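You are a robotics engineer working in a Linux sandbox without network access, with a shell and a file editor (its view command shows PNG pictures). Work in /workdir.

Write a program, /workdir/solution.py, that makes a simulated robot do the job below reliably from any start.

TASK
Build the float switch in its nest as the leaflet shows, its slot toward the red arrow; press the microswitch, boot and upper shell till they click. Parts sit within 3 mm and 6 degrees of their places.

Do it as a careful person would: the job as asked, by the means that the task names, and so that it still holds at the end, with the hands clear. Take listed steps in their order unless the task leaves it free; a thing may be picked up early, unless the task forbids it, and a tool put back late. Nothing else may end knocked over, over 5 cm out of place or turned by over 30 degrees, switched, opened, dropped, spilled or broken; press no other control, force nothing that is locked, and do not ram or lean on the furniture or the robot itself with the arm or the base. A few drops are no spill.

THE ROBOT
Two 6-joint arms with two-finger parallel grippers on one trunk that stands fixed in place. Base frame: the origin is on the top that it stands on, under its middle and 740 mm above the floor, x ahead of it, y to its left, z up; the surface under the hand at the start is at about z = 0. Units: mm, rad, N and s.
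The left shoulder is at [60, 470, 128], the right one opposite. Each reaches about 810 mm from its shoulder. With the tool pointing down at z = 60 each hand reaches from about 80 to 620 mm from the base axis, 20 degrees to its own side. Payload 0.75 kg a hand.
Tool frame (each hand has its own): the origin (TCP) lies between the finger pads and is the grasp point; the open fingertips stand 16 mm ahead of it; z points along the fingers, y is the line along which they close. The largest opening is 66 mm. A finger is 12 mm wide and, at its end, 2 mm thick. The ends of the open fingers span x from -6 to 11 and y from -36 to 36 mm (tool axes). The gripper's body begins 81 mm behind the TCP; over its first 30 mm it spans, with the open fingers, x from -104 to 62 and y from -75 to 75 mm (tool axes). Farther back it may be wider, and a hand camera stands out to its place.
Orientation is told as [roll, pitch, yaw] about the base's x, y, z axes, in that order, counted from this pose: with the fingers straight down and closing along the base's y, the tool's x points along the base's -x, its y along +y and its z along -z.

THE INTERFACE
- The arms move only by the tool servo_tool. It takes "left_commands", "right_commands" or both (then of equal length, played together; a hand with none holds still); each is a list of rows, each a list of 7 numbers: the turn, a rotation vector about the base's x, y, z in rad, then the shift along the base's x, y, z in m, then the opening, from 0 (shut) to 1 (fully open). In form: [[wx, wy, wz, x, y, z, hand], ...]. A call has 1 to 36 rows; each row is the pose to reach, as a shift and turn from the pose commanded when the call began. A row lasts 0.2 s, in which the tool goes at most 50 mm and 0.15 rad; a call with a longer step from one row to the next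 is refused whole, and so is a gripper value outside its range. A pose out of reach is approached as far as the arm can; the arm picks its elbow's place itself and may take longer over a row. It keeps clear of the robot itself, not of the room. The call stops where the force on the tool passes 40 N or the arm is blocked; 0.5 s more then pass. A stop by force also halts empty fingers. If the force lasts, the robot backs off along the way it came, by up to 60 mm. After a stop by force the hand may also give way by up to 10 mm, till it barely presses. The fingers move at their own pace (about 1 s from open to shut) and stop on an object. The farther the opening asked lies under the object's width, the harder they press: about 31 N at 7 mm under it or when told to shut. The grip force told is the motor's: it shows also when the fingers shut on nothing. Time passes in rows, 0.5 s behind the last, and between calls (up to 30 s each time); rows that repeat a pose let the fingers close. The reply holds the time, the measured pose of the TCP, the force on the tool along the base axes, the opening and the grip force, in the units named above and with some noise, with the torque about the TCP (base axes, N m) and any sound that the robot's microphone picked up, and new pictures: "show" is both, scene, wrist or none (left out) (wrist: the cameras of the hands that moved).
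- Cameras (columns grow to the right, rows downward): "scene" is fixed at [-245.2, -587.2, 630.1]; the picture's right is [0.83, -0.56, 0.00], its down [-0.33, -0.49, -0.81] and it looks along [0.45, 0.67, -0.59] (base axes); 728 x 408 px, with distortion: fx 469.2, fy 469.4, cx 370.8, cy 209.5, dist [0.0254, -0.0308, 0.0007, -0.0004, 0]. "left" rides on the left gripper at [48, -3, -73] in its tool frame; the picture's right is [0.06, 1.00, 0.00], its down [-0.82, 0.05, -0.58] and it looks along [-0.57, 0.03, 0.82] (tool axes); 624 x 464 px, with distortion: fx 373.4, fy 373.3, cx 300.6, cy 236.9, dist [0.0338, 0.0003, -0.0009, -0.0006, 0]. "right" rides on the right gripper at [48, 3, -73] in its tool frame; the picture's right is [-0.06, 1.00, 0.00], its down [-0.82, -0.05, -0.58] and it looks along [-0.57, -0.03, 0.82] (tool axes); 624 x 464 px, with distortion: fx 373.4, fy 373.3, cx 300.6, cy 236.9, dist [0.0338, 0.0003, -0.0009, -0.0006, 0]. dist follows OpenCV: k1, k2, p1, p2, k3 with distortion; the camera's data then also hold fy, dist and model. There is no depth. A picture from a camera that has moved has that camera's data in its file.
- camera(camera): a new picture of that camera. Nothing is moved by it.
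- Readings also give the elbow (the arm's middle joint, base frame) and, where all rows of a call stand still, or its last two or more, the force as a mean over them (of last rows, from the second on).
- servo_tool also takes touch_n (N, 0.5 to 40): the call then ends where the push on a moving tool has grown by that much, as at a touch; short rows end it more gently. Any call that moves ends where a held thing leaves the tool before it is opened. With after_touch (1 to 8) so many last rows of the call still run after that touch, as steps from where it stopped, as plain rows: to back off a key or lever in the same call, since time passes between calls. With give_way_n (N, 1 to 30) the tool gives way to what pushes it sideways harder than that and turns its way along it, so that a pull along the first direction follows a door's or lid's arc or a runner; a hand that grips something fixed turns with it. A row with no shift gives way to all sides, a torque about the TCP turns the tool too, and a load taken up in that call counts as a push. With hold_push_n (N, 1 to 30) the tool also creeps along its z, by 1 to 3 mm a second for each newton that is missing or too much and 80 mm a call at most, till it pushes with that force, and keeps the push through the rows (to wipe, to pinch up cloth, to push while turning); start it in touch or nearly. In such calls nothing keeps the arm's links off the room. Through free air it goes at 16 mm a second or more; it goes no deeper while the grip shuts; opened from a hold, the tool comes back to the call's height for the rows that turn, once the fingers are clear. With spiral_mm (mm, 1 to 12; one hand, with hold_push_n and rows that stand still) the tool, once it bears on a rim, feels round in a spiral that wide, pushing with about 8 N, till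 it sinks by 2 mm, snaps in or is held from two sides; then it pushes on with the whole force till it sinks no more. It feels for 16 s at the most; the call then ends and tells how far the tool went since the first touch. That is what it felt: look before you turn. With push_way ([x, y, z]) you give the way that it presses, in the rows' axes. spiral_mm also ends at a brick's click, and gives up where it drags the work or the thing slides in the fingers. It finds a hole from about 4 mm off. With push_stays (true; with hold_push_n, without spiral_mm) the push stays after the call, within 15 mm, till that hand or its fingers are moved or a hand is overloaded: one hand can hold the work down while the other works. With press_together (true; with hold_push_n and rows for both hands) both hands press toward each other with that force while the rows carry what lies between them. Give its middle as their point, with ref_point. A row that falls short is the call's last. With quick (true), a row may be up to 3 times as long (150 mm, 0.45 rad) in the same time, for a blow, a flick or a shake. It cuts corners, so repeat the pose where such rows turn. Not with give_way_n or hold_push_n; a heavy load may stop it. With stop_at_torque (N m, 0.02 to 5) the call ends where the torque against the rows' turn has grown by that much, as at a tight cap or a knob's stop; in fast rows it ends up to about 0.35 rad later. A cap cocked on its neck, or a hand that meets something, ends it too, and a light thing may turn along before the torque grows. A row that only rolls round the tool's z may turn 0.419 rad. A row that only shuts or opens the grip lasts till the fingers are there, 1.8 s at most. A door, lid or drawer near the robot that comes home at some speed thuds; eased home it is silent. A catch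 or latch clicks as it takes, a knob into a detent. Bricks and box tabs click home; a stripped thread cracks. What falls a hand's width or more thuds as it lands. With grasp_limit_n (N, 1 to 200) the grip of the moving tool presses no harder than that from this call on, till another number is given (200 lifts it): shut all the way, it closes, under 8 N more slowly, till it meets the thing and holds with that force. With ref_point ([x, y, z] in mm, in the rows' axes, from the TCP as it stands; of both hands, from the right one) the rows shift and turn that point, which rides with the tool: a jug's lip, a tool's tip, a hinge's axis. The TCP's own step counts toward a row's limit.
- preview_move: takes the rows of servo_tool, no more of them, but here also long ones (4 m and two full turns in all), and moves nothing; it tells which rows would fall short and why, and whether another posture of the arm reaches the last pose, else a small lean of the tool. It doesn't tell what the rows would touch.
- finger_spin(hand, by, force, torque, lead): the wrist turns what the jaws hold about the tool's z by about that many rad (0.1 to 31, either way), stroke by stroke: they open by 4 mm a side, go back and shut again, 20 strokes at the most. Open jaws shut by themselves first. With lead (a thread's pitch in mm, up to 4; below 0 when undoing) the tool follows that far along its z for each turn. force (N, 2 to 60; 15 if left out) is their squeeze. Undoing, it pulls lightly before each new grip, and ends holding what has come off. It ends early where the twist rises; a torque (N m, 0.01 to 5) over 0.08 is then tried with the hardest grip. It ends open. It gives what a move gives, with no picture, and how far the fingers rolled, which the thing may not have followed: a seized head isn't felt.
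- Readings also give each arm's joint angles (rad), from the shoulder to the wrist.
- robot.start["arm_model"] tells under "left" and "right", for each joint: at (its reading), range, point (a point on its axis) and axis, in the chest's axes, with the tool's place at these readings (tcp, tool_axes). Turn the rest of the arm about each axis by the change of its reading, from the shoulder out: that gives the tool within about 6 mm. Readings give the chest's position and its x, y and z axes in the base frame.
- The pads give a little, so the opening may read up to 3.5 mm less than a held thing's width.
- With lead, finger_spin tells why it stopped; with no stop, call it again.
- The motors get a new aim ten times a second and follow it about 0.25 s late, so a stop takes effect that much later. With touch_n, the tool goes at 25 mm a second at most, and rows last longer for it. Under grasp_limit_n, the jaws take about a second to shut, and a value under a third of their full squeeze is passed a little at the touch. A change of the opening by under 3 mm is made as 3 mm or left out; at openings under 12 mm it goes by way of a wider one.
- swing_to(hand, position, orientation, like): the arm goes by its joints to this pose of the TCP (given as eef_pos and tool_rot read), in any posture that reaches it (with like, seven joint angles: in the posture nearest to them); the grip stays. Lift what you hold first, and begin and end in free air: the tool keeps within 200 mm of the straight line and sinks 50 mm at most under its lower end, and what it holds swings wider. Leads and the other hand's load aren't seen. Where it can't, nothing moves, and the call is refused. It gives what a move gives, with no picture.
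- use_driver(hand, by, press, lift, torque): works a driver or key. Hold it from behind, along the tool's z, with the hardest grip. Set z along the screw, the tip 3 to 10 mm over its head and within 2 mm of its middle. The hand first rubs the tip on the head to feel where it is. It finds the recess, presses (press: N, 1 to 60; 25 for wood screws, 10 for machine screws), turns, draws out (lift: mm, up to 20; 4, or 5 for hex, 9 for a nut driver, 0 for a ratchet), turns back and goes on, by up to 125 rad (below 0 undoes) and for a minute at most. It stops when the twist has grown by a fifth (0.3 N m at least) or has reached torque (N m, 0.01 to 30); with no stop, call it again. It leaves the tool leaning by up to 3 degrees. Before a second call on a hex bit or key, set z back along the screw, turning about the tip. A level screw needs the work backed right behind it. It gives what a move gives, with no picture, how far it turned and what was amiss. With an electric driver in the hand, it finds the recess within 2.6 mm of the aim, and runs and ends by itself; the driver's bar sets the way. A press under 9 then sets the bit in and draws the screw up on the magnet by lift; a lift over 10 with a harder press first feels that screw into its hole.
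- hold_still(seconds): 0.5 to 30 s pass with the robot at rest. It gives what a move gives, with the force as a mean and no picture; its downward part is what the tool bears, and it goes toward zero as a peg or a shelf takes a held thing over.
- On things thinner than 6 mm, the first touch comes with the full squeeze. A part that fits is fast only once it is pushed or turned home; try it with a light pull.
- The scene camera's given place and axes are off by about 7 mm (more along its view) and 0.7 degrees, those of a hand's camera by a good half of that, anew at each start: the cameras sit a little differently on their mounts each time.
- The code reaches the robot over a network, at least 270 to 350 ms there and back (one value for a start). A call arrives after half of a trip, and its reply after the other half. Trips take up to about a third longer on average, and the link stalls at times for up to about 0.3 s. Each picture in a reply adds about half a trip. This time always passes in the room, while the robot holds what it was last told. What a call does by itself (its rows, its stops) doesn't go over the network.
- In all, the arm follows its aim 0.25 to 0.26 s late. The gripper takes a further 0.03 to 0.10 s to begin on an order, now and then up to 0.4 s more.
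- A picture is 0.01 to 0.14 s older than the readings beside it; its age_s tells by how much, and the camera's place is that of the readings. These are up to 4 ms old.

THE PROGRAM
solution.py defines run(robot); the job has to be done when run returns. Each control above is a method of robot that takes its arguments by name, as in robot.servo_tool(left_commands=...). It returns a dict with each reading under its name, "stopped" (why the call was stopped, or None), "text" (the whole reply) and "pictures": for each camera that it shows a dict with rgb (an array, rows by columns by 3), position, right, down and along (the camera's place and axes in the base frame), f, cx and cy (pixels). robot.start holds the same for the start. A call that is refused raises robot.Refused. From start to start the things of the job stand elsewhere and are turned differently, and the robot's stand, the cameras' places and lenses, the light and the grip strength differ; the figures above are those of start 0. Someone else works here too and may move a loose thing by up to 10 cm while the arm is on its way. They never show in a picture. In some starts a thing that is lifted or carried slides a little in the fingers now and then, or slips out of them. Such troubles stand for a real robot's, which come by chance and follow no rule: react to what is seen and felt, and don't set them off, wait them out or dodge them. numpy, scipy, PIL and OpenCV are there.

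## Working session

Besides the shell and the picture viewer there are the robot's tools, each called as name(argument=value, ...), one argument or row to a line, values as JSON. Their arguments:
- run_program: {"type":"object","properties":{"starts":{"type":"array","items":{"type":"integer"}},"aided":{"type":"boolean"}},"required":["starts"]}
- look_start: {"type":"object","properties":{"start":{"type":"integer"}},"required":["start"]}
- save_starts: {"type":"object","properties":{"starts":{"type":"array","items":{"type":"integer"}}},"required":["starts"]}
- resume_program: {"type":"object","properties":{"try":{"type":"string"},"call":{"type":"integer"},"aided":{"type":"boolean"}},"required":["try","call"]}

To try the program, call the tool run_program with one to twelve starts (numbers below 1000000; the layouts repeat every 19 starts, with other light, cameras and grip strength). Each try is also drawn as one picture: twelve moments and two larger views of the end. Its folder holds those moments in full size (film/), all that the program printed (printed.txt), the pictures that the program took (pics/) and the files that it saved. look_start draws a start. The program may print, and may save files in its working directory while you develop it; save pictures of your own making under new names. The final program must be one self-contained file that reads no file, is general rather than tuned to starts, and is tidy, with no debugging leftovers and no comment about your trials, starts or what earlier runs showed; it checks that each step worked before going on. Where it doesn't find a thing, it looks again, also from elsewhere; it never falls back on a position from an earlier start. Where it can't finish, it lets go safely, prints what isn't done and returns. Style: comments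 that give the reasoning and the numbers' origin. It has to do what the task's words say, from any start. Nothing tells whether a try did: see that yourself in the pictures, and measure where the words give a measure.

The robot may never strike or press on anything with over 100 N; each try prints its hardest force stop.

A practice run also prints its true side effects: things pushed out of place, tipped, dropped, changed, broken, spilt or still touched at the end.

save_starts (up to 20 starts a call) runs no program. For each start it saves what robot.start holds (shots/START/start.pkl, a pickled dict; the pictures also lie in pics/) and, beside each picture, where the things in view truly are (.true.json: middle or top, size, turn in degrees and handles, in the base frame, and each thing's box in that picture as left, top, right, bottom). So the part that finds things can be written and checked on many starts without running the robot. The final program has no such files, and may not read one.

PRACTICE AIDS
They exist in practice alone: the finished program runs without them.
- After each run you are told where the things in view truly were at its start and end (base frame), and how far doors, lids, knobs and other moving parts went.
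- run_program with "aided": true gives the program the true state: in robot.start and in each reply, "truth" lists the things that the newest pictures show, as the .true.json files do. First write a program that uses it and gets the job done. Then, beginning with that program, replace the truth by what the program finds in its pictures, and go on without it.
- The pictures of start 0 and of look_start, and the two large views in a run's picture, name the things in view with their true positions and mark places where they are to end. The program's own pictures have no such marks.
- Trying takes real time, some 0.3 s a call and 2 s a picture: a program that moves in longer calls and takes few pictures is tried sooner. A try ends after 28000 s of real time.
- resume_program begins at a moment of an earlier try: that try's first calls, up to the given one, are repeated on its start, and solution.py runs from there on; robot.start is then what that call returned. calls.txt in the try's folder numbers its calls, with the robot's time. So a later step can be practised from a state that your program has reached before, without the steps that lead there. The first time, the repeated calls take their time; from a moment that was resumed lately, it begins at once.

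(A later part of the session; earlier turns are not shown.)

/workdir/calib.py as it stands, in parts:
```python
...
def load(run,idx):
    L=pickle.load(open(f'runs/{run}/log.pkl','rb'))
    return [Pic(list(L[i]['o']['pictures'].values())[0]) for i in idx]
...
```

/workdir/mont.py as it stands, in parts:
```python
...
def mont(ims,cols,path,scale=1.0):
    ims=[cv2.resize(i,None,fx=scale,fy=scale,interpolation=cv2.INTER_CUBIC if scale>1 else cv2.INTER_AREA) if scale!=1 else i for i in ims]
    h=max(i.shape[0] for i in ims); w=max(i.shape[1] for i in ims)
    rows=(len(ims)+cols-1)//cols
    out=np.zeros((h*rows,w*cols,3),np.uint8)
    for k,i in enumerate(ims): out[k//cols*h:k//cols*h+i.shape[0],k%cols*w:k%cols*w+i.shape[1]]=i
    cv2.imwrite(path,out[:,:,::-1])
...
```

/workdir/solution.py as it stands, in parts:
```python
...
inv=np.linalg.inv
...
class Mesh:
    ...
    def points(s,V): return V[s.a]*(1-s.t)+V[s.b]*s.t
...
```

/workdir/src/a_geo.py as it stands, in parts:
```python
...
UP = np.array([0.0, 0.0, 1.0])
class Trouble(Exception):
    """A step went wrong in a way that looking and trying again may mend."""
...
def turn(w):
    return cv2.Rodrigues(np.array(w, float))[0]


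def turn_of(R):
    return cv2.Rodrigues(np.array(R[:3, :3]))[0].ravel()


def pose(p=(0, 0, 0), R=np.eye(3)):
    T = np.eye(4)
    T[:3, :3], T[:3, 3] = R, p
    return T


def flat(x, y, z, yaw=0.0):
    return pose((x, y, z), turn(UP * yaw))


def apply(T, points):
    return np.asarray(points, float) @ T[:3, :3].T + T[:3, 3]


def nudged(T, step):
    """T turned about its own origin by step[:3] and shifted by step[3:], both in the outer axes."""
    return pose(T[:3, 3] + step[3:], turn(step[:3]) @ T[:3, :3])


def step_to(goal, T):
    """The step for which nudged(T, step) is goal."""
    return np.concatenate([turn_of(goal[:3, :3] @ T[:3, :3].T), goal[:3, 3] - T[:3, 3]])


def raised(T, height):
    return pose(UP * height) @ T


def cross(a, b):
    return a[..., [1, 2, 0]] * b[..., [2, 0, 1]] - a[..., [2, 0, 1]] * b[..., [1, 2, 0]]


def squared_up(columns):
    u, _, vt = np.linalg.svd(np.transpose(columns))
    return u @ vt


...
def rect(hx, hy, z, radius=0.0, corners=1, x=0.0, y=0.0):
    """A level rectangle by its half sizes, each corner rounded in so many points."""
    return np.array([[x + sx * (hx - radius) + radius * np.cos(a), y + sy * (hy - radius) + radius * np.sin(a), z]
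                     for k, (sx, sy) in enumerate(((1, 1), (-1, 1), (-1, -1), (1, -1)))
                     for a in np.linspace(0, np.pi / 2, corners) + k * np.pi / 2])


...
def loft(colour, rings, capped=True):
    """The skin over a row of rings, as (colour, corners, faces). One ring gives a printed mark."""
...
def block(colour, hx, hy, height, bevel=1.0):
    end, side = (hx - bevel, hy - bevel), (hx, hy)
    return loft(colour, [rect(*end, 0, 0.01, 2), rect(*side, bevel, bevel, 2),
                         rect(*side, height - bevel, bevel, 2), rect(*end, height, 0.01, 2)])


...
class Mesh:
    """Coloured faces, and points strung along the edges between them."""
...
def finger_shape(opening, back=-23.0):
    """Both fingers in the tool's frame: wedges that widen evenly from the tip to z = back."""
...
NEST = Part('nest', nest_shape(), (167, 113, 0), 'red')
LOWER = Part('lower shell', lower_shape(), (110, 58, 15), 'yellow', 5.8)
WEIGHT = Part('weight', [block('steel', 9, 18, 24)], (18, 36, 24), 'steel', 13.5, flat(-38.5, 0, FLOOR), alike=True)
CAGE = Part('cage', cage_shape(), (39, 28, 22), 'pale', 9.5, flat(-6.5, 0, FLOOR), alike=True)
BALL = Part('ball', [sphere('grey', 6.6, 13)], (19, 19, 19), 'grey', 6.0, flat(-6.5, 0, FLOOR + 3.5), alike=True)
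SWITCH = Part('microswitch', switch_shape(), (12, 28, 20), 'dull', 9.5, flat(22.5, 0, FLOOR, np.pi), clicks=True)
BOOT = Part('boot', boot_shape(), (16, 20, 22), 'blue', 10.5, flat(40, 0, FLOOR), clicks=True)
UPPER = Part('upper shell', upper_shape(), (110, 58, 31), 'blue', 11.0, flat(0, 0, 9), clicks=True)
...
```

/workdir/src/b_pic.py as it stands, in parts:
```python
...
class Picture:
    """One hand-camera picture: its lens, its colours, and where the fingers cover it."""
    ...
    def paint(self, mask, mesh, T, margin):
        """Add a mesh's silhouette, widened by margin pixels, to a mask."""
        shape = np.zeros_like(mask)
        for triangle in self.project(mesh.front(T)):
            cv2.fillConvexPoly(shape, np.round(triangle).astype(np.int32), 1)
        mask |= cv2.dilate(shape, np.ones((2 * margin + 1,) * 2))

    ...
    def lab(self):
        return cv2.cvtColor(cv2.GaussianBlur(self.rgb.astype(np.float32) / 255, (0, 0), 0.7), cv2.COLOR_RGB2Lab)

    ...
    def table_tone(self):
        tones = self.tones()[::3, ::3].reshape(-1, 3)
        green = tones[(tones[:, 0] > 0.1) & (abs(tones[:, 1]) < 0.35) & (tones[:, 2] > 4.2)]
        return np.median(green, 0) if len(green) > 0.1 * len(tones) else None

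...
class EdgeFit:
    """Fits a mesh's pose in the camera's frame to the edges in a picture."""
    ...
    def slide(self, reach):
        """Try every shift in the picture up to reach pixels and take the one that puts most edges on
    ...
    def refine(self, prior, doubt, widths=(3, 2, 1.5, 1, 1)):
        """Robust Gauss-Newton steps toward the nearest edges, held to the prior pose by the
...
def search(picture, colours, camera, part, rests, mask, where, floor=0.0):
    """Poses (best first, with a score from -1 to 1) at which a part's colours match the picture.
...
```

View /workdir/tmp/a.png

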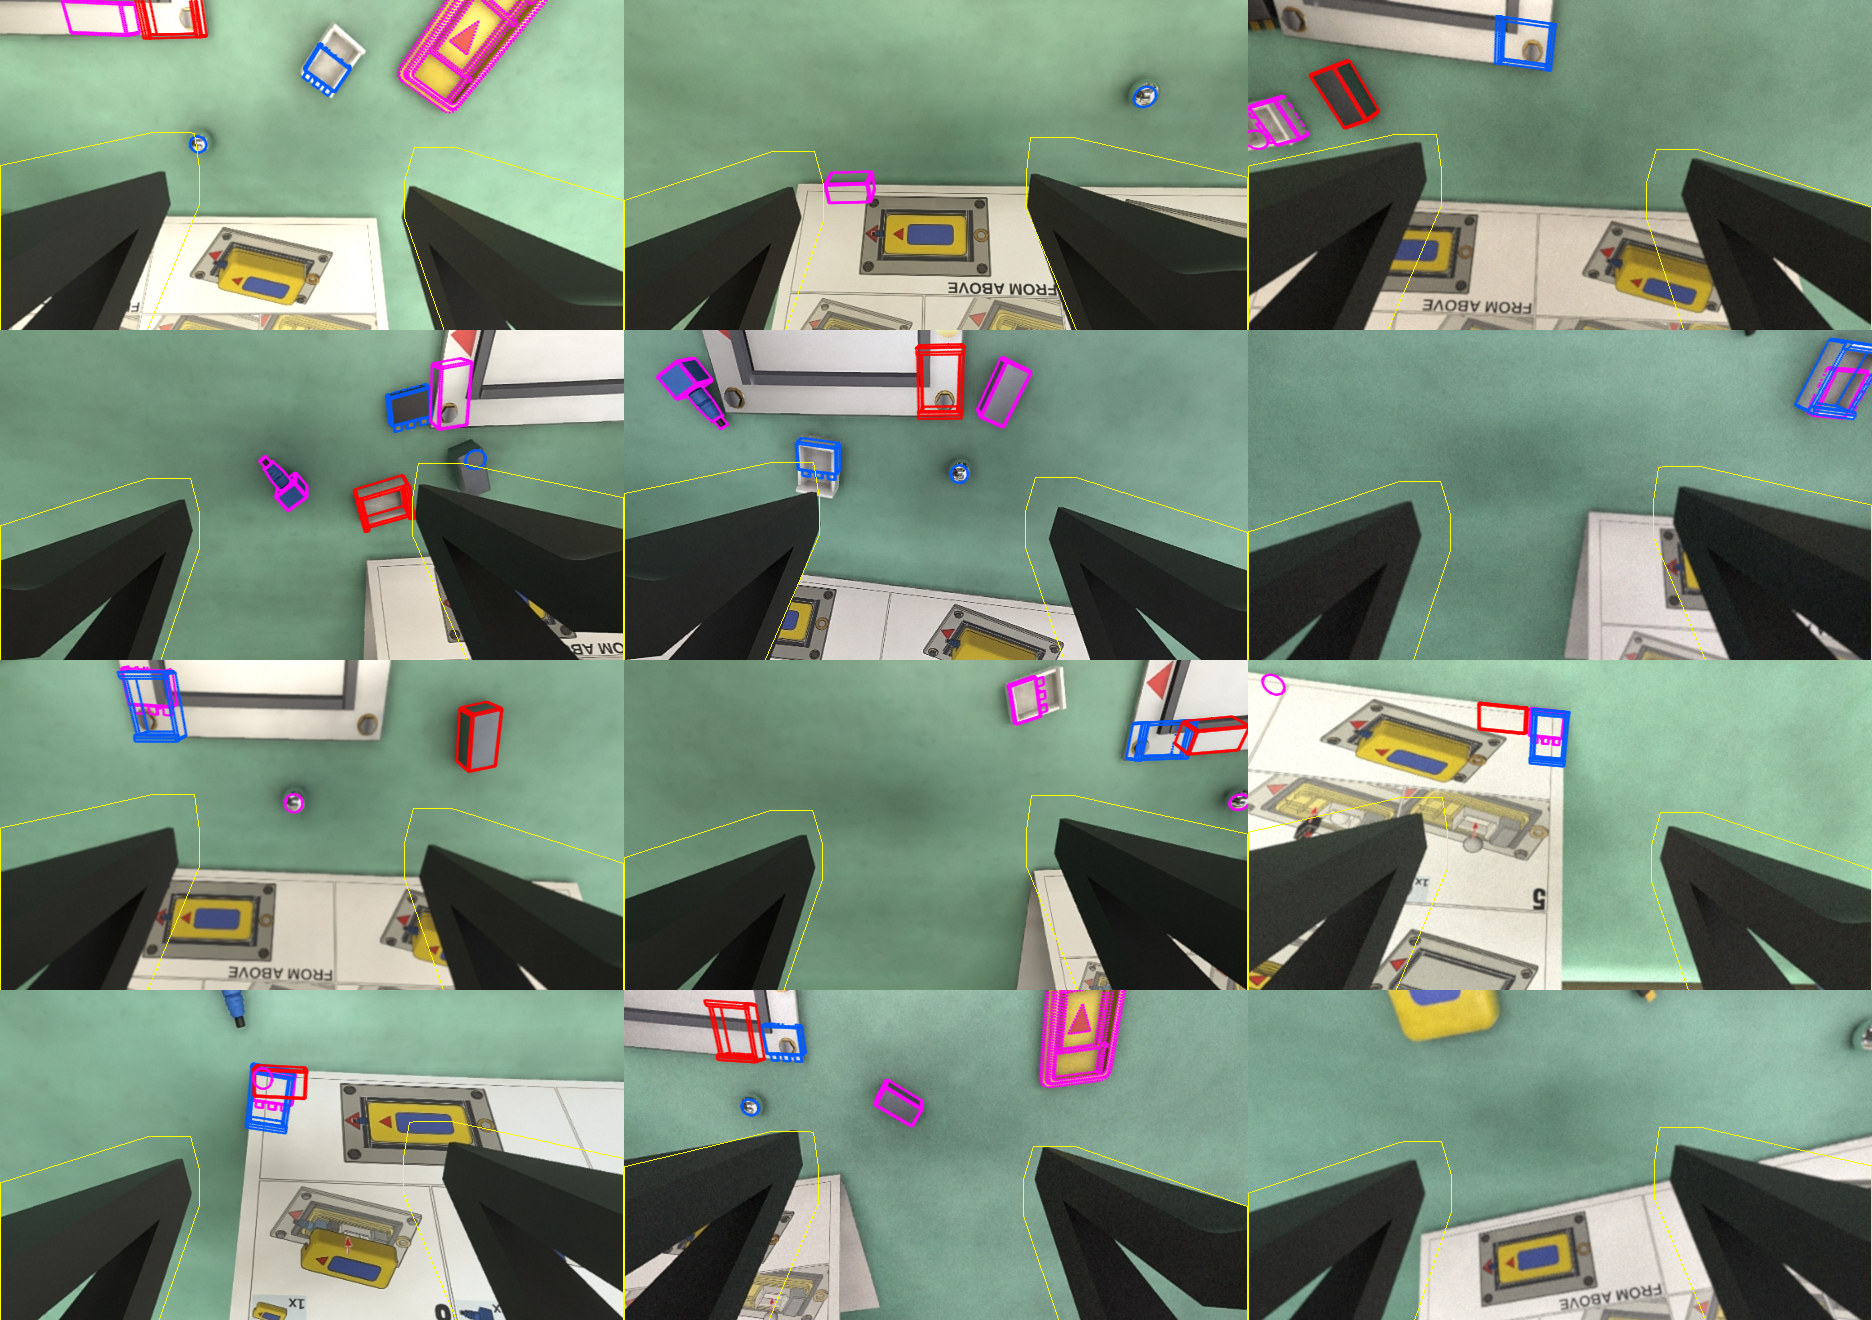

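```bash
cd /workdir && cat > src/c_arm.py <<'E'


# ---------------------------------------------------------------- the arms

JOINTS = [0, 1, 3, 4, 5, 6]  # the third of the seven readings is no joint
DOWN = np.diag([-1.0, 1.0, -1.0])  # the tool's axes at roll = pitch = yaw = 0
FULL_OPENING = 66.0
# preview_move finds the robot's body in the way outside these angles of the first joint, less 0.02.
SWIVEL = (-1.0, 1.325)
# Measured in steps and by pressing on the table: half the angle that friction holds a joint
# off its command (rad), and its stiffness (N mm per rad).
FRICTION = np.array([3.0, 16.0, 7.7, 2.5, 3.8, 3.2]) / 1000
STIFFNESS = np.array([200, 185, 480, 37, 74, 37]) * 1000.0


def tool_turn(yaw=0.0, lean=(0.0, 0.0)):
    """The tool's axes, pointing down, turned by yaw and then leant about the base's x and y."""
    return turn([*lean, 0]) @ turn(UP * yaw) @ DOWN


class Arm:
    """One arm. q are the motors' angles; the true angles differ by errors that Scene estimates."""

    # Joint offsets (rad), the camera's turn (rad) and shift (mm) on its mount, and each joint's
    # flex under the hand's weight (rad per 300 mm of lever): how large they may be.
    DOUBT = np.array([0.04] * 6 + [0.006] * 3 + [3.5] * 3 + [0.001] + [0.02] * 4 + [0.001])

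    def __init__(self, robot, side):
        self.robot, self.side, self.sign = robot, side, 1 if side == 'left' else -1
        start, model = robot.start, robot.start['arm_model'][side]
        chest = pose(start['chest position'], squared_up(start['chest axes']))
        self.home = np.array(model['at'])[JOINTS]
        self.limits = np.array(model['range'])[JOINTS] + [0.1, -0.1]
        self.limits[0] = SWIVEL
        self.limits[3, :], self.limits[4, 0] = (-1.5, 1.5), 0.3  # clear of the wrist's singular, straight posture
        self.limits[2, 0] = 0.5  # and of the stretched one, where the elbow loses its say
        self.pivots = apply(chest, np.array(model['point'])[JOINTS])
        self.axes = np.array([chest[:3, :3] @ axis / norm(axis) for axis in np.array(model['axis'])[JOINTS]])
        self.home_tool = chest @ pose(model['tcp'], squared_up(model['tool_axes']))
        self.errors, self.slop = np.zeros(len(self.DOUBT)), np.zeros(6)
        # For each joint: command - angle = constant + sag * lever + friction * direction, learnt as it goes.
        self.lag = np.c_[np.zeros(6), np.zeros(6), FRICTION]
        self.lag_doubt = np.array([np.diag([0.004, 0.01, 0.2 * band]) ** 2 for band in FRICTION])
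        self.command, self.aimed_opening, self.table_tone = None, FULL_OPENING, None
        self.read(start)
        camera = start['pictures'][side]
        self.mount = inv(self.chain(self.q)[0]) @ pose(camera['position'], squared_up([camera[k] for k in ('right', 'down', 'along')]))

    def chain(self, angles):
        """The tool's pose, and each joint's axis and pivot, at these angles."""
        R, p, axes, pivots = np.eye(3), np.zeros(3), np.empty((6, 3)), np.empty((6, 3))
        for k, change in enumerate(angles - self.home):
            axes[k], pivots[k] = R @ self.axes[k], R @ self.pivots[k] + p
            R = R @ turn(self.axes[k] * change)
            p = pivots[k] - R @ self.pivots[k]
        return pose(p, R) @ self.home_tool, axes, pivots

    def levers(self, angles):
        """The lever that the hand's weight has on each joint, in units of 300 mm."""
        T, axes, pivots = self.chain(angles)
        return -cross(axes, apply(T, [-20, 0, -110]) - pivots)[:, 2] / 300

    def inverse(self, T, angles):
        """Newton's method from angles to the ones that give the pose T; None if there are none."""
        for _ in range(25):
            now, axes, pivots = self.chain(angles)
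            change = np.linalg.solve(np.c_[axes, cross(axes, now[:3, 3] - pivots)].T, step_to(T, now))
            angles = angles + change * min(1, 0.4 / max(abs(change).max(), 1e-9))
            if abs(change).max() < 1e-4:
                return angles
        return None

    def true_angles(self, q):
        return q + self.errors[:6] + self.errors[12:] * self.levers(q + self.errors[:6])

    def tool(self):
        """Where the tool truly is."""
        return self.chain(self.true_angles(self.q) + self.slop)[0]

    def camera_mount(self):
        return nudged(self.mount, self.errors[6:12])

    def solve(self, T, near=None, spare=0.0):
        """Motor angles that truly put the tool at T, or None where it can't get to with spare rad in hand."""
        if near is None:
            wrist = apply(T, [0, 0, -200]) - self.pivots[1]
            swivel = np.arctan2(-self.sign * wrist[1], wrist[0])
            if norm(wrist) > 610 or swivel > SWIVEL[1] + 0.15:
                return None
            near = np.r_[swivel, 0.3, 1.6, 0, 1.2, 0]
            near[5] = turn_of(self.chain(near)[0][:3, :3].T @ T[:3, :3])[2] * np.sign(self.axes[5] @ self.home_tool[:3, 2])
        angles = self.inverse(T, near)
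        if angles is None:
            return None
        q = angles - self.slop - self.errors[:6] - self.errors[12:] * self.levers(angles)
        return q if ((q > self.limits[:, 0] + spare) & (q < self.limits[:, 1] - spare)).all() else None

    def read(self, reply):
        roll, pitch, yaw = reply[self.side + '_tool_rot']
        self.read_pose = pose(reply[self.side + '_eef_pos'], turn([0, 0, yaw]) @ turn([0, pitch, 0]) @ turn([roll, 0, 0]) @ DOWN)
        # The pose is told more finely than the angles are.
        self.q = self.inverse(self.read_pose, np.array(reply[self.side + '_joint angles'])[JOINTS])
        self.reply, self.opening = reply, reply[self.side + '_opening']

    def swing(self, q):
        """Go by swing_to. It is the one move that leaves the commanded pose known, which rows count from."""
        T = self.chain(q + self.sag(q))[0]
        R = T[:3, :3] @ DOWN
        angles = np.arctan2(R[2, 1], R[2, 2]), -np.arcsin(R[2, 0]), np.arctan2(R[1, 0], R[0, 0])
        self.read(self.robot.swing_to(hand=self.side, position=T[:3, 3].tolist(), orientation=list(map(float, angles)),
                                      like=np.insert(q, 2, 0).tolist()))
        self.command = q + self.sag(q)

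    def sag(self, q):
        return self.lag[:, 0] + self.lag[:, 1] * self.levers(q)

    def send(self, commands, look=False, **options):
        """Play joint commands as rows, split so that none is too long. Returns all that the replies said."""
        rows = [self.command]
        for goal in commands:
            start, step = rows[-1], step_to(self.chain(goal)[0], self.chain(rows[-1])[0])
            count = int(max(norm(step[:3]) / 0.14, norm(step[3:]) / 45)) + 1
            rows += [start + (goal - start) * (k + 1) / count for k in range(count)]
        said = ''
        for first in range(1, len(rows), 36):
            batch, origin = rows[first:first + 36], self.chain(self.command)[0]
            steps = [step_to(self.chain(row)[0], origin) / [1, 1, 1, 1000, 1000, 1000] for row in batch]
            options[self.side + '_commands'] = [[*map(float, step), float(self.aimed_opening) / FULL_OPENING] for step in steps]
            show = 'wrist' if look and first + 36 >= len(rows) else 'none'
            self.read(self.robot.servo_tool(show=show, **options))
            self.command, said = batch[-1], said + self.reply['text']
            if self.reply['stopped'] or 'out of reach' in self.reply['text']:
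                self.command, self.adrift = self.q, True
                raise Trouble(f"the {self.side} arm stopped short: {self.reply['stopped'] or 'out of reach'}")
        return said

    def follow(self, path, look=False, free=True):
        """Take the motors through a list of angles. Each is commanded beyond its goal by what friction
        holds back, and at the end into the middle of that dead band, so that it rests."""
        steps = np.diff(np.vstack([self.q, *path]), axis=0)
        ways = np.sign(steps) * (abs(steps).sum(0) > 0.0006)
        commands = [q + self.sag(q) + self.lag[:, 2] * way for q, way in zip(path, ways)]
        said = self.send(commands + [commands[-1]] * 2 + [path[-1] + self.sag(path[-1])], look)
        if free:
            self.learn(path[-1], ways[-1], abs(steps).sum(0).max())
        return said

    def learn(self, goal, ways, distance):
        """One Kalman step per joint on how far it fell short."""
        for k, (lever, way) in enumerate(zip(self.levers(goal), ways)):
            doubt, slope = self.lag_doubt[k], np.array([1, lever, way])
            doubt[0, 0] += 0.0002 ** 2 + (0.002 * min(distance, 1)) ** 2
            gain = doubt @ slope / (slope @ doubt @ slope + 0.0015 ** 2) * abs(way)
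            self.lag[k] += gain * np.clip(goal[k] - self.q[k], -0.02, 0.02)
            doubt -= np.outer(gain, slope @ doubt)

    def line(self, goal, stride):
        """Angles along the straight line to the pose goal, about stride mm apart and closer at the ends."""
        start = self.tool()
        step = step_to(goal, start)
        count = int(1.3 * max(norm(step[3:]) / stride, norm(step[:3]) / 0.1)) + 1
        path = [self.q]
        for share in np.arange(1, count + 1) / count:
            q = self.solve(nudged(start, step * (share - 0.1 * np.sin(2 * np.pi * share))), path[-1] + self.errors[:6], -0.015)
            if q is None:
                raise Trouble(f'the {self.side} arm has no straight way there')
            path.append(q)
        return path[1:]

    def go(self, goal, stride=20.0, look=False, free=True):
        return self.follow(self.line(goal, stride), look, free)

    def jaws(self, opening, look=False):
        self.aimed_opening = float(np.clip(opening, 0, FULL_OPENING))
        return self.send([self.command] * 2, look)
E
cat > src/d_scene.py <<'E'


# ---------------------------------------------------------------- what the cameras have seen

class View:
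    """A hand camera's picture with the motor angles it was taken at."""

    def __init__(self, arm):
        self.arm, self.q, self.slop = arm, arm.q, np.zeros(6)
        self.picture = Picture(arm.reply['pictures'][arm.side])
        self.opening = max(arm.opening, 0)
        tone = self.picture.table_tone()
        self.table_tone = arm.table_tone = arm.table_tone if tone is None else tone

    def chain(self):
        return self.arm.chain(self.arm.true_angles(self.q) + self.slop)

    def camera(self):
        return self.chain()[0] @ self.arm.camera_mount()

    def cover(self):
        """Mark what the fingers and their slides hide."""
        self.picture.covered[:] = 0
        T = inv(self.arm.camera_mount())
        self.picture.paint(self.picture.covered, Mesh(finger_shape(self.opening, -55), 30), T, 4)
        slides = [loft(None, [rect(25, 45, z, y=side * (50 + self.opening / 2)) for z in (-55, -27)]) for side in (1, -1)]
        self.picture.paint(self.picture.covered, Mesh(slides, 30), T, 4)

    def colours(self):
        return self.picture.colours(self.table_tone)


class Thing:
    """A part for as long as it stays in one place."""

    def __init__(self, part, T, doubt=(0.002, 0.002, 1, 50, 50, 0.1)):
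        self.part, self.pose, self.guess, self.doubt = part, T, T, np.array(doubt, float)


class Scene:
    """Finds by least squares, from all sightings together, where the things are and how each arm's
    readings and camera mount are off. The readings alone put the hand some degrees and mm wrong."""

    SLOP = 0.0012  # rad per joint and picture that this model leaves unexplained; the encoders step by 0.0015

    def __init__(self, arms):
        self.arms, self.sightings = arms, []

    def add(self, view, thing, fit):
        """Keep an edge fit of a thing (None: of the view's own fingers)."""
        doubt = inv(fit.weight + np.diag([0.3] * 3 + [30] * 3) ** 2 / np.array([0.3] * 3 + [30] * 3) ** 4)
        offset = doubt @ fit.pull
        # Blur and bevels make a thing look some 0.3 mm too large or small, which reads as distance.
        size = np.ptp(fit.points, axis=0).max()
        ray = np.r_[0, 0, 0, fit.T[:3, 3] * 0.4 / size]
        doubt = doubt + np.outer(ray, ray) + np.diag([0.3 / size] * 3 + [0.08] * 3) ** 2
        self.sightings.append((view, thing, fit.T, offset, np.linalg.cholesky(inv(doubt)).T))

    def solve(self, rounds=2):
        views = list(dict.fromkeys(s[0] for s in self.sightings))
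        things = list(dict.fromkeys(s[1] for s in self.sightings if s[1]))
        members = [*self.arms, *things, *views]
        doubts = [Arm.DOUBT] * len(self.arms) + [t.doubt for t in things] + [np.full(6, self.SLOP)] * len(views)
        ends = np.cumsum([len(d) for d in doubts])
        slots = {m: np.arange(end - len(d), end) for m, d, end in zip(members, doubts, ends)}
        stiffness = np.concatenate(doubts) ** -2.0
        for _ in range(rounds):
            H = np.diag(stiffness)
            pull = -stiffness * np.concatenate([a.errors for a in self.arms] + [step_to(t.pose, t.guess) for t in things]
                                               + [v.slop for v in views])
            chains = {view: (*view.chain(), view.arm.levers(view.q + view.arm.errors[:6])) for view in views}
            self.rests = []
            for view, thing, seen, offset, whiten in self.sightings:
                tool, axes, pivots, levers = chains[view]
                camera, target = tool @ view.arm.camera_mount(), thing.pose if thing else tool
                rest = whiten @ (offset - step_to(inv(camera) @ target, seen))
                self.rests.append((rest, offset - step_to(inv(camera) @ target, seen)))
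                own, origin = tool[:3, :3].T, target[:3, 3]
                joints = -np.c_[axes, cross(axes, origin - pivots)].T * bool(thing)
                mount = -np.block([[own, cross(own, origin - camera[:3, 3])], [np.zeros((3, 3)), own]]).T
                J, at = [joints, mount, joints * levers, joints], [slots[view.arm], slots[view]]
                if thing:
                    J, at = J + [np.eye(6)], at + [slots[thing]]
                J, at = whiten @ np.kron(np.eye(2), camera[:3, :3].T) @ np.hstack(J), np.concatenate(at)
                # A sighting that disagrees with the others by far loses its say, but not before the first rounds are over.
                weight = 1 / (1 + rest @ rest / 50) if view.settled else 1
                H[np.ix_(at, at)] += weight * J.T @ J
                pull[at] += weight * J.T @ rest
            step = cho_solve(cho_factor(H), pull)
            for arm in self.arms:
                arm.errors = arm.errors + step[slots[arm]]
            for thing in things:
                thing.pose = nudged(thing.pose, step[slots[thing]])
            for view in views:
                view.slop, view.settled = view.slop + step[slots[view]], True

    View.settled = False

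    def sight_fingers(self, view):
        """The fingers' outline ties the camera to the tool. Its mount may be 8 mm off: 35 pixels."""
        T = inv(view.arm.camera_mount())
        fit = EdgeFit(view.picture, view.picture.lab(), Mesh(finger_shape(view.opening, -10), 0.7), T, mask=0 * view.picture.covered)
        keep = fit.outline & (fit.points[:, 2] > -8)
        fit.points, fit.ways = fit.points[keep], fit.ways[keep]
        fit.slide(45)
        fit.refine(fit.T, np.diag([0.01] * 3 + [3, 3, 5]) ** 2, (8, 6, 4, 3, 2, 1.5, 1, 1))
        if fit.score > 0.6:
            self.add(view, None, fit)
        return fit
E
cat > src/dev_log.py <<'E'


import pickle, time, traceback, copy
np.set_printoptions(linewidth=220, suppress=True, precision=1)
class Logged:
    def __init__(s, robot):
        s._r, s.start, s.Refused, s.log, s.tag = robot, robot.start, robot.Refused, [], ''
        s.log.append(dict(name='start', kw={}, o=s.strip(robot.start), tag=''))
    def strip(s, o):
        o = dict(o); o['pictures'] = {k: {a: b for a, b in p.items() if a != 'rgb'} for k, p in o.get('pictures', {}).items()}; return o
    def __getattr__(s, name):
        def call(**kw):
            e = dict(name=name, kw=copy.deepcopy(kw), o=None, tag=s.tag); s.log.append(e)
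            o = getattr(s._r, name)(**kw); e['o'] = s.strip(o); s.last = o; return o
        return call
    def save(s): pickle.dump(s.log, open('log.pkl', 'wb'))
TRUTH = {'lower float shell': LOWER, 'ballast weight': WEIGHT, 'ball cage': CAGE, 'steel ball': BALL, 'microswitch': SWITCH, 'cable boot': BOOT, 'upper float shell': UPPER}
def truth(o):
    t = o.get('truth', []); t = t['things'] if isinstance(t, dict) else t
    return {TRUTH[a['name']]: a for a in t if a['name'] in TRUTH}
_follow = Arm.follow
def follow(self, path, look=False, free=True):
    lag = self.lag.copy(); q0 = self.q
    r = _follow(self, path, look, free)
    steps = np.diff(np.vstack([q0, *path]), axis=0)
    if hasattr(self.robot, 'log'): self.robot.log[-1]['move'] = dict(side=self.side, q0=q0, goal=path[-1], q=self.q, lag=lag, ways=np.sign(steps[-1]) * (abs(steps).sum(0) > .0006), last=steps[-1], n=len(path), free=free)
    return r
Arm.follow = follow
E
cat > src/x_data.py <<'E'
def arc(arm, T):
    q = arm.solve(T)
    if q is None: return False
    n = int(1.3*max(abs(q-arm.q).max()/.1, norm(T[:3,3]-arm.tool()[:3,3])/25))+1; s = np.arange(1,n+1)/n; s = s-.1*np.sin(2*np.pi*s)
    arm.follow([arm.q+(q-arm.q)*k for k in s], look=True); return True
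def look(arm):
    v = View(arm); v.cover(); return v
def aim(arm, point, dist, R):
    return pose(point - R @ (arm.camera_mount()[:3,3] + dist*np.array([-.28,0,.96])), R)
def run(robot):
    robot = Logged(robot)
    try: data(robot)
    except Exception: traceback.print_exc()
    robot.save()
def data(robot):
    arms = [Arm(robot, s) for s in ('left', 'right')]; scene = Scene(arms); tr = truth(robot.start); nest = None
    def station(arm, y, pitch):
        R = tool_turn(0, (0, np.radians(pitch))); return pose(np.array([250, arm.sign*y, 480]) + 200*R[:,2], R)
    park = {a: a.solve(station(a, 360, 0)) for a in arms}
    for a in arms: a.swing(park[a]); print(a.reply['text'][-300:], 1000*(a.q-park[a]))
    for a in arms:
        robot.tag = 'fingers'
        for op in (30, 66):
            a.jaws(op, look=True); f = scene.sight_fingers(look(a)); scene.solve(); print('fingers', a.opening, round(f.score,2), a.errors[9:12])
        robot.tag = 'survey'; views = []
        for y, ps in ((260, (-8, 4, 16, 28)), (90, (28, 16, 4, -8))):
            for p in ps:
                if arc(a, station(a, y, p)): views.append(look(a)); tr.update(truth(a.reply))
                else: print('no', y, p)
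        def find(v):
            f = search(v.picture, v.colours(), v.camera(), NEST, [np.eye(4)], v.picture.covered, lambda x, y: x < 400, 8.0)
            if not f: return 0, None, v
            e = EdgeFit(v.picture, v.picture.lab(), NEST.mesh, inv(v.camera()) @ f[0][1])
            e.slide(8); e.refine(e.T, np.diag([.08]*3+[10, 10, 20])**2, (8, 6, 4, 3, 2, 1.5, 1, 1)); print('  nest', round(f[0][0],2), round(e.score,2), round(e.share,2), f[0][1][:3,3])
            return f[0][0]*e.score, e, v
        s, e, v = max((find(v) for v in views), key=lambda r: r[0])
        if s > .15:
            if nest is None:
                W = v.camera() @ e.T; nest = Thing(NEST, flat(W[0,3], W[1,3], 8, np.arctan2(W[1,0], W[0,0])))
            scene.add(v, nest, e); scene.solve(4)
        if nest is not None:
          robot.tag = 'nest'
          for yaw, lx, ly, d in ((0,0,0,230),(50,0,20,200),(100,15,0,200),(100,0,0,170),(0,0,-20,200),(-50,0,0,170),(0,-20,0,190)):
            for extra in (0, 10, 20, 30):
                T = aim(a, nest.pose[:3,3], d, tool_turn(-a.sign*np.radians(yaw), np.radians([-a.sign*(lx+extra), ly])))
                if a.solve(T, spare=.03) is not None:
                    arc(a, T); s, e, v = find(look(a))
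                    if s > .15: scene.add(v, nest, e); scene.solve(3); print(yaw, extra, 1000*a.errors[:6], a.errors[9:12], 1000*a.errors[12:], 1000*v.slop)
                    break
        for part, t in tr.items():
            p = np.array(t['centre'], float)
            if a.sign*p[1] < 0: continue
            robot.tag = 'part ' + part.name
            for ly in (0, 10, 20, 30, 40):
                T = aim(a, p, 150, tool_turn(0, (0, np.radians(ly))))
                if a.solve(T, spare=.02) is not None:
                    a.go(raised(a.tool(), 150-a.tool()[2,3])) if a.tool()[2,3] < 130 else 0
                    arc(a, raised(T, 50)); a.go(T, look=True); break
        robot.tag = 'park'; a.go(raised(a.tool(), 60)); arc(a, station(a, 360, 0))
E
cat src/a_geo.py src/b_pic.py src/c_arm.py src/d_scene.py src/dev_log.py src/x_data.py > solution.py
cat > t2.py <<'E'
exec(open('solution.py').read())
class R: pass
r=R(); r.start=pickle.load(open('shots/3/start.pkl','rb'))
arms=[Arm(r,s) for s in ('left','right')]; sc=Scene(arms); ims=[]
for a in arms:
    t0=time.time()
    for yaw in (-3,-2,-1,0,1,2,3): print(a.solve(pose([250,a.sign*100,30],tool_turn(yaw,(0,.3)))),end='')
    print(time.time()-t0)
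    v=look(a); f=sc.sight_fingers(v); sc.solve(); print(f.score,a.errors[6:12]); v.cover()
    im=v.picture.rgb.copy(); cs,_=cv2.findContours(v.picture.covered,cv2.RETR_LIST,cv2.CHAIN_APPROX_NONE); cv2.drawContours(im,cs,-1,(255,255,0)); ims.append(im)
from mont import mont
mont(ims,2,'tmp/a.png')
E
python3 t2.py
```

```text
[ 1.   0.5  1.6  0.3  1.2 -2.1][ 1.   0.5  1.6  0.3  1.2 -1.1][ 1.   0.5  1.6  0.3  1.2 -0.1][1.  0.5 1.6 0.3 1.2 0.9][1.  0.5 1.6 0.3 1.2 1.9][1.  0.5 1.6 0.3 1.2 2.9][ 1.   0.5  1.6  0.3  1.2 -2.4]0.005208492279052734
0.9809159083242024 [ 0.   0.  -0.   3.5  0.2  2.5]
[ 1.   0.5  1.6  0.3  1.2 -2.4][1.  0.5 1.6 0.3 1.2 2.9][1.  0.5 1.6 0.3 1.2 1.9][1.  0.5 1.6 0.3 1.2 0.9][ 1.   0.5  1.6  0.3  1.2 -0.1][ 1.   0.5  1.6  0.3  1.2 -1.1][ 1.   0.5  1.6  0.3  1.2 -2.1]0.005221366882324219
0.9929805991735146 [ 0.  -0.   0.   1.9 -2.5  0.7]
```

View /workdir/tmp/a.png

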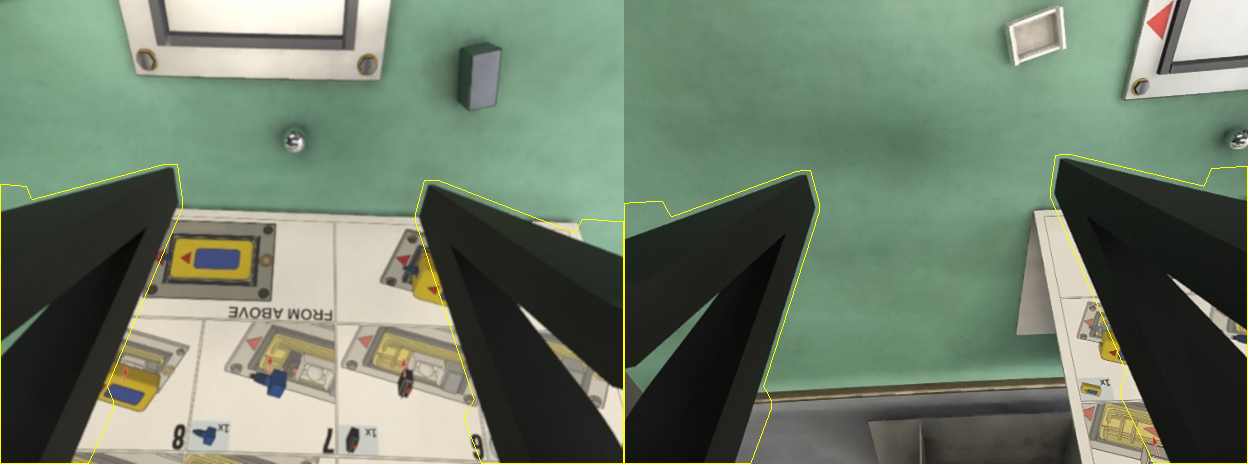

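```bash
cd /workdir && sed -i 's/rect(25, 45, z, y=side/rect(18, 45, z, x=-7, y=side/' src/d_scene.py && cat src/a_geo.py src/b_pic.py src/c_arm.py src/d_scene.py src/dev_log.py src/x_data.py > solution.py
```

```text
(no output)
```

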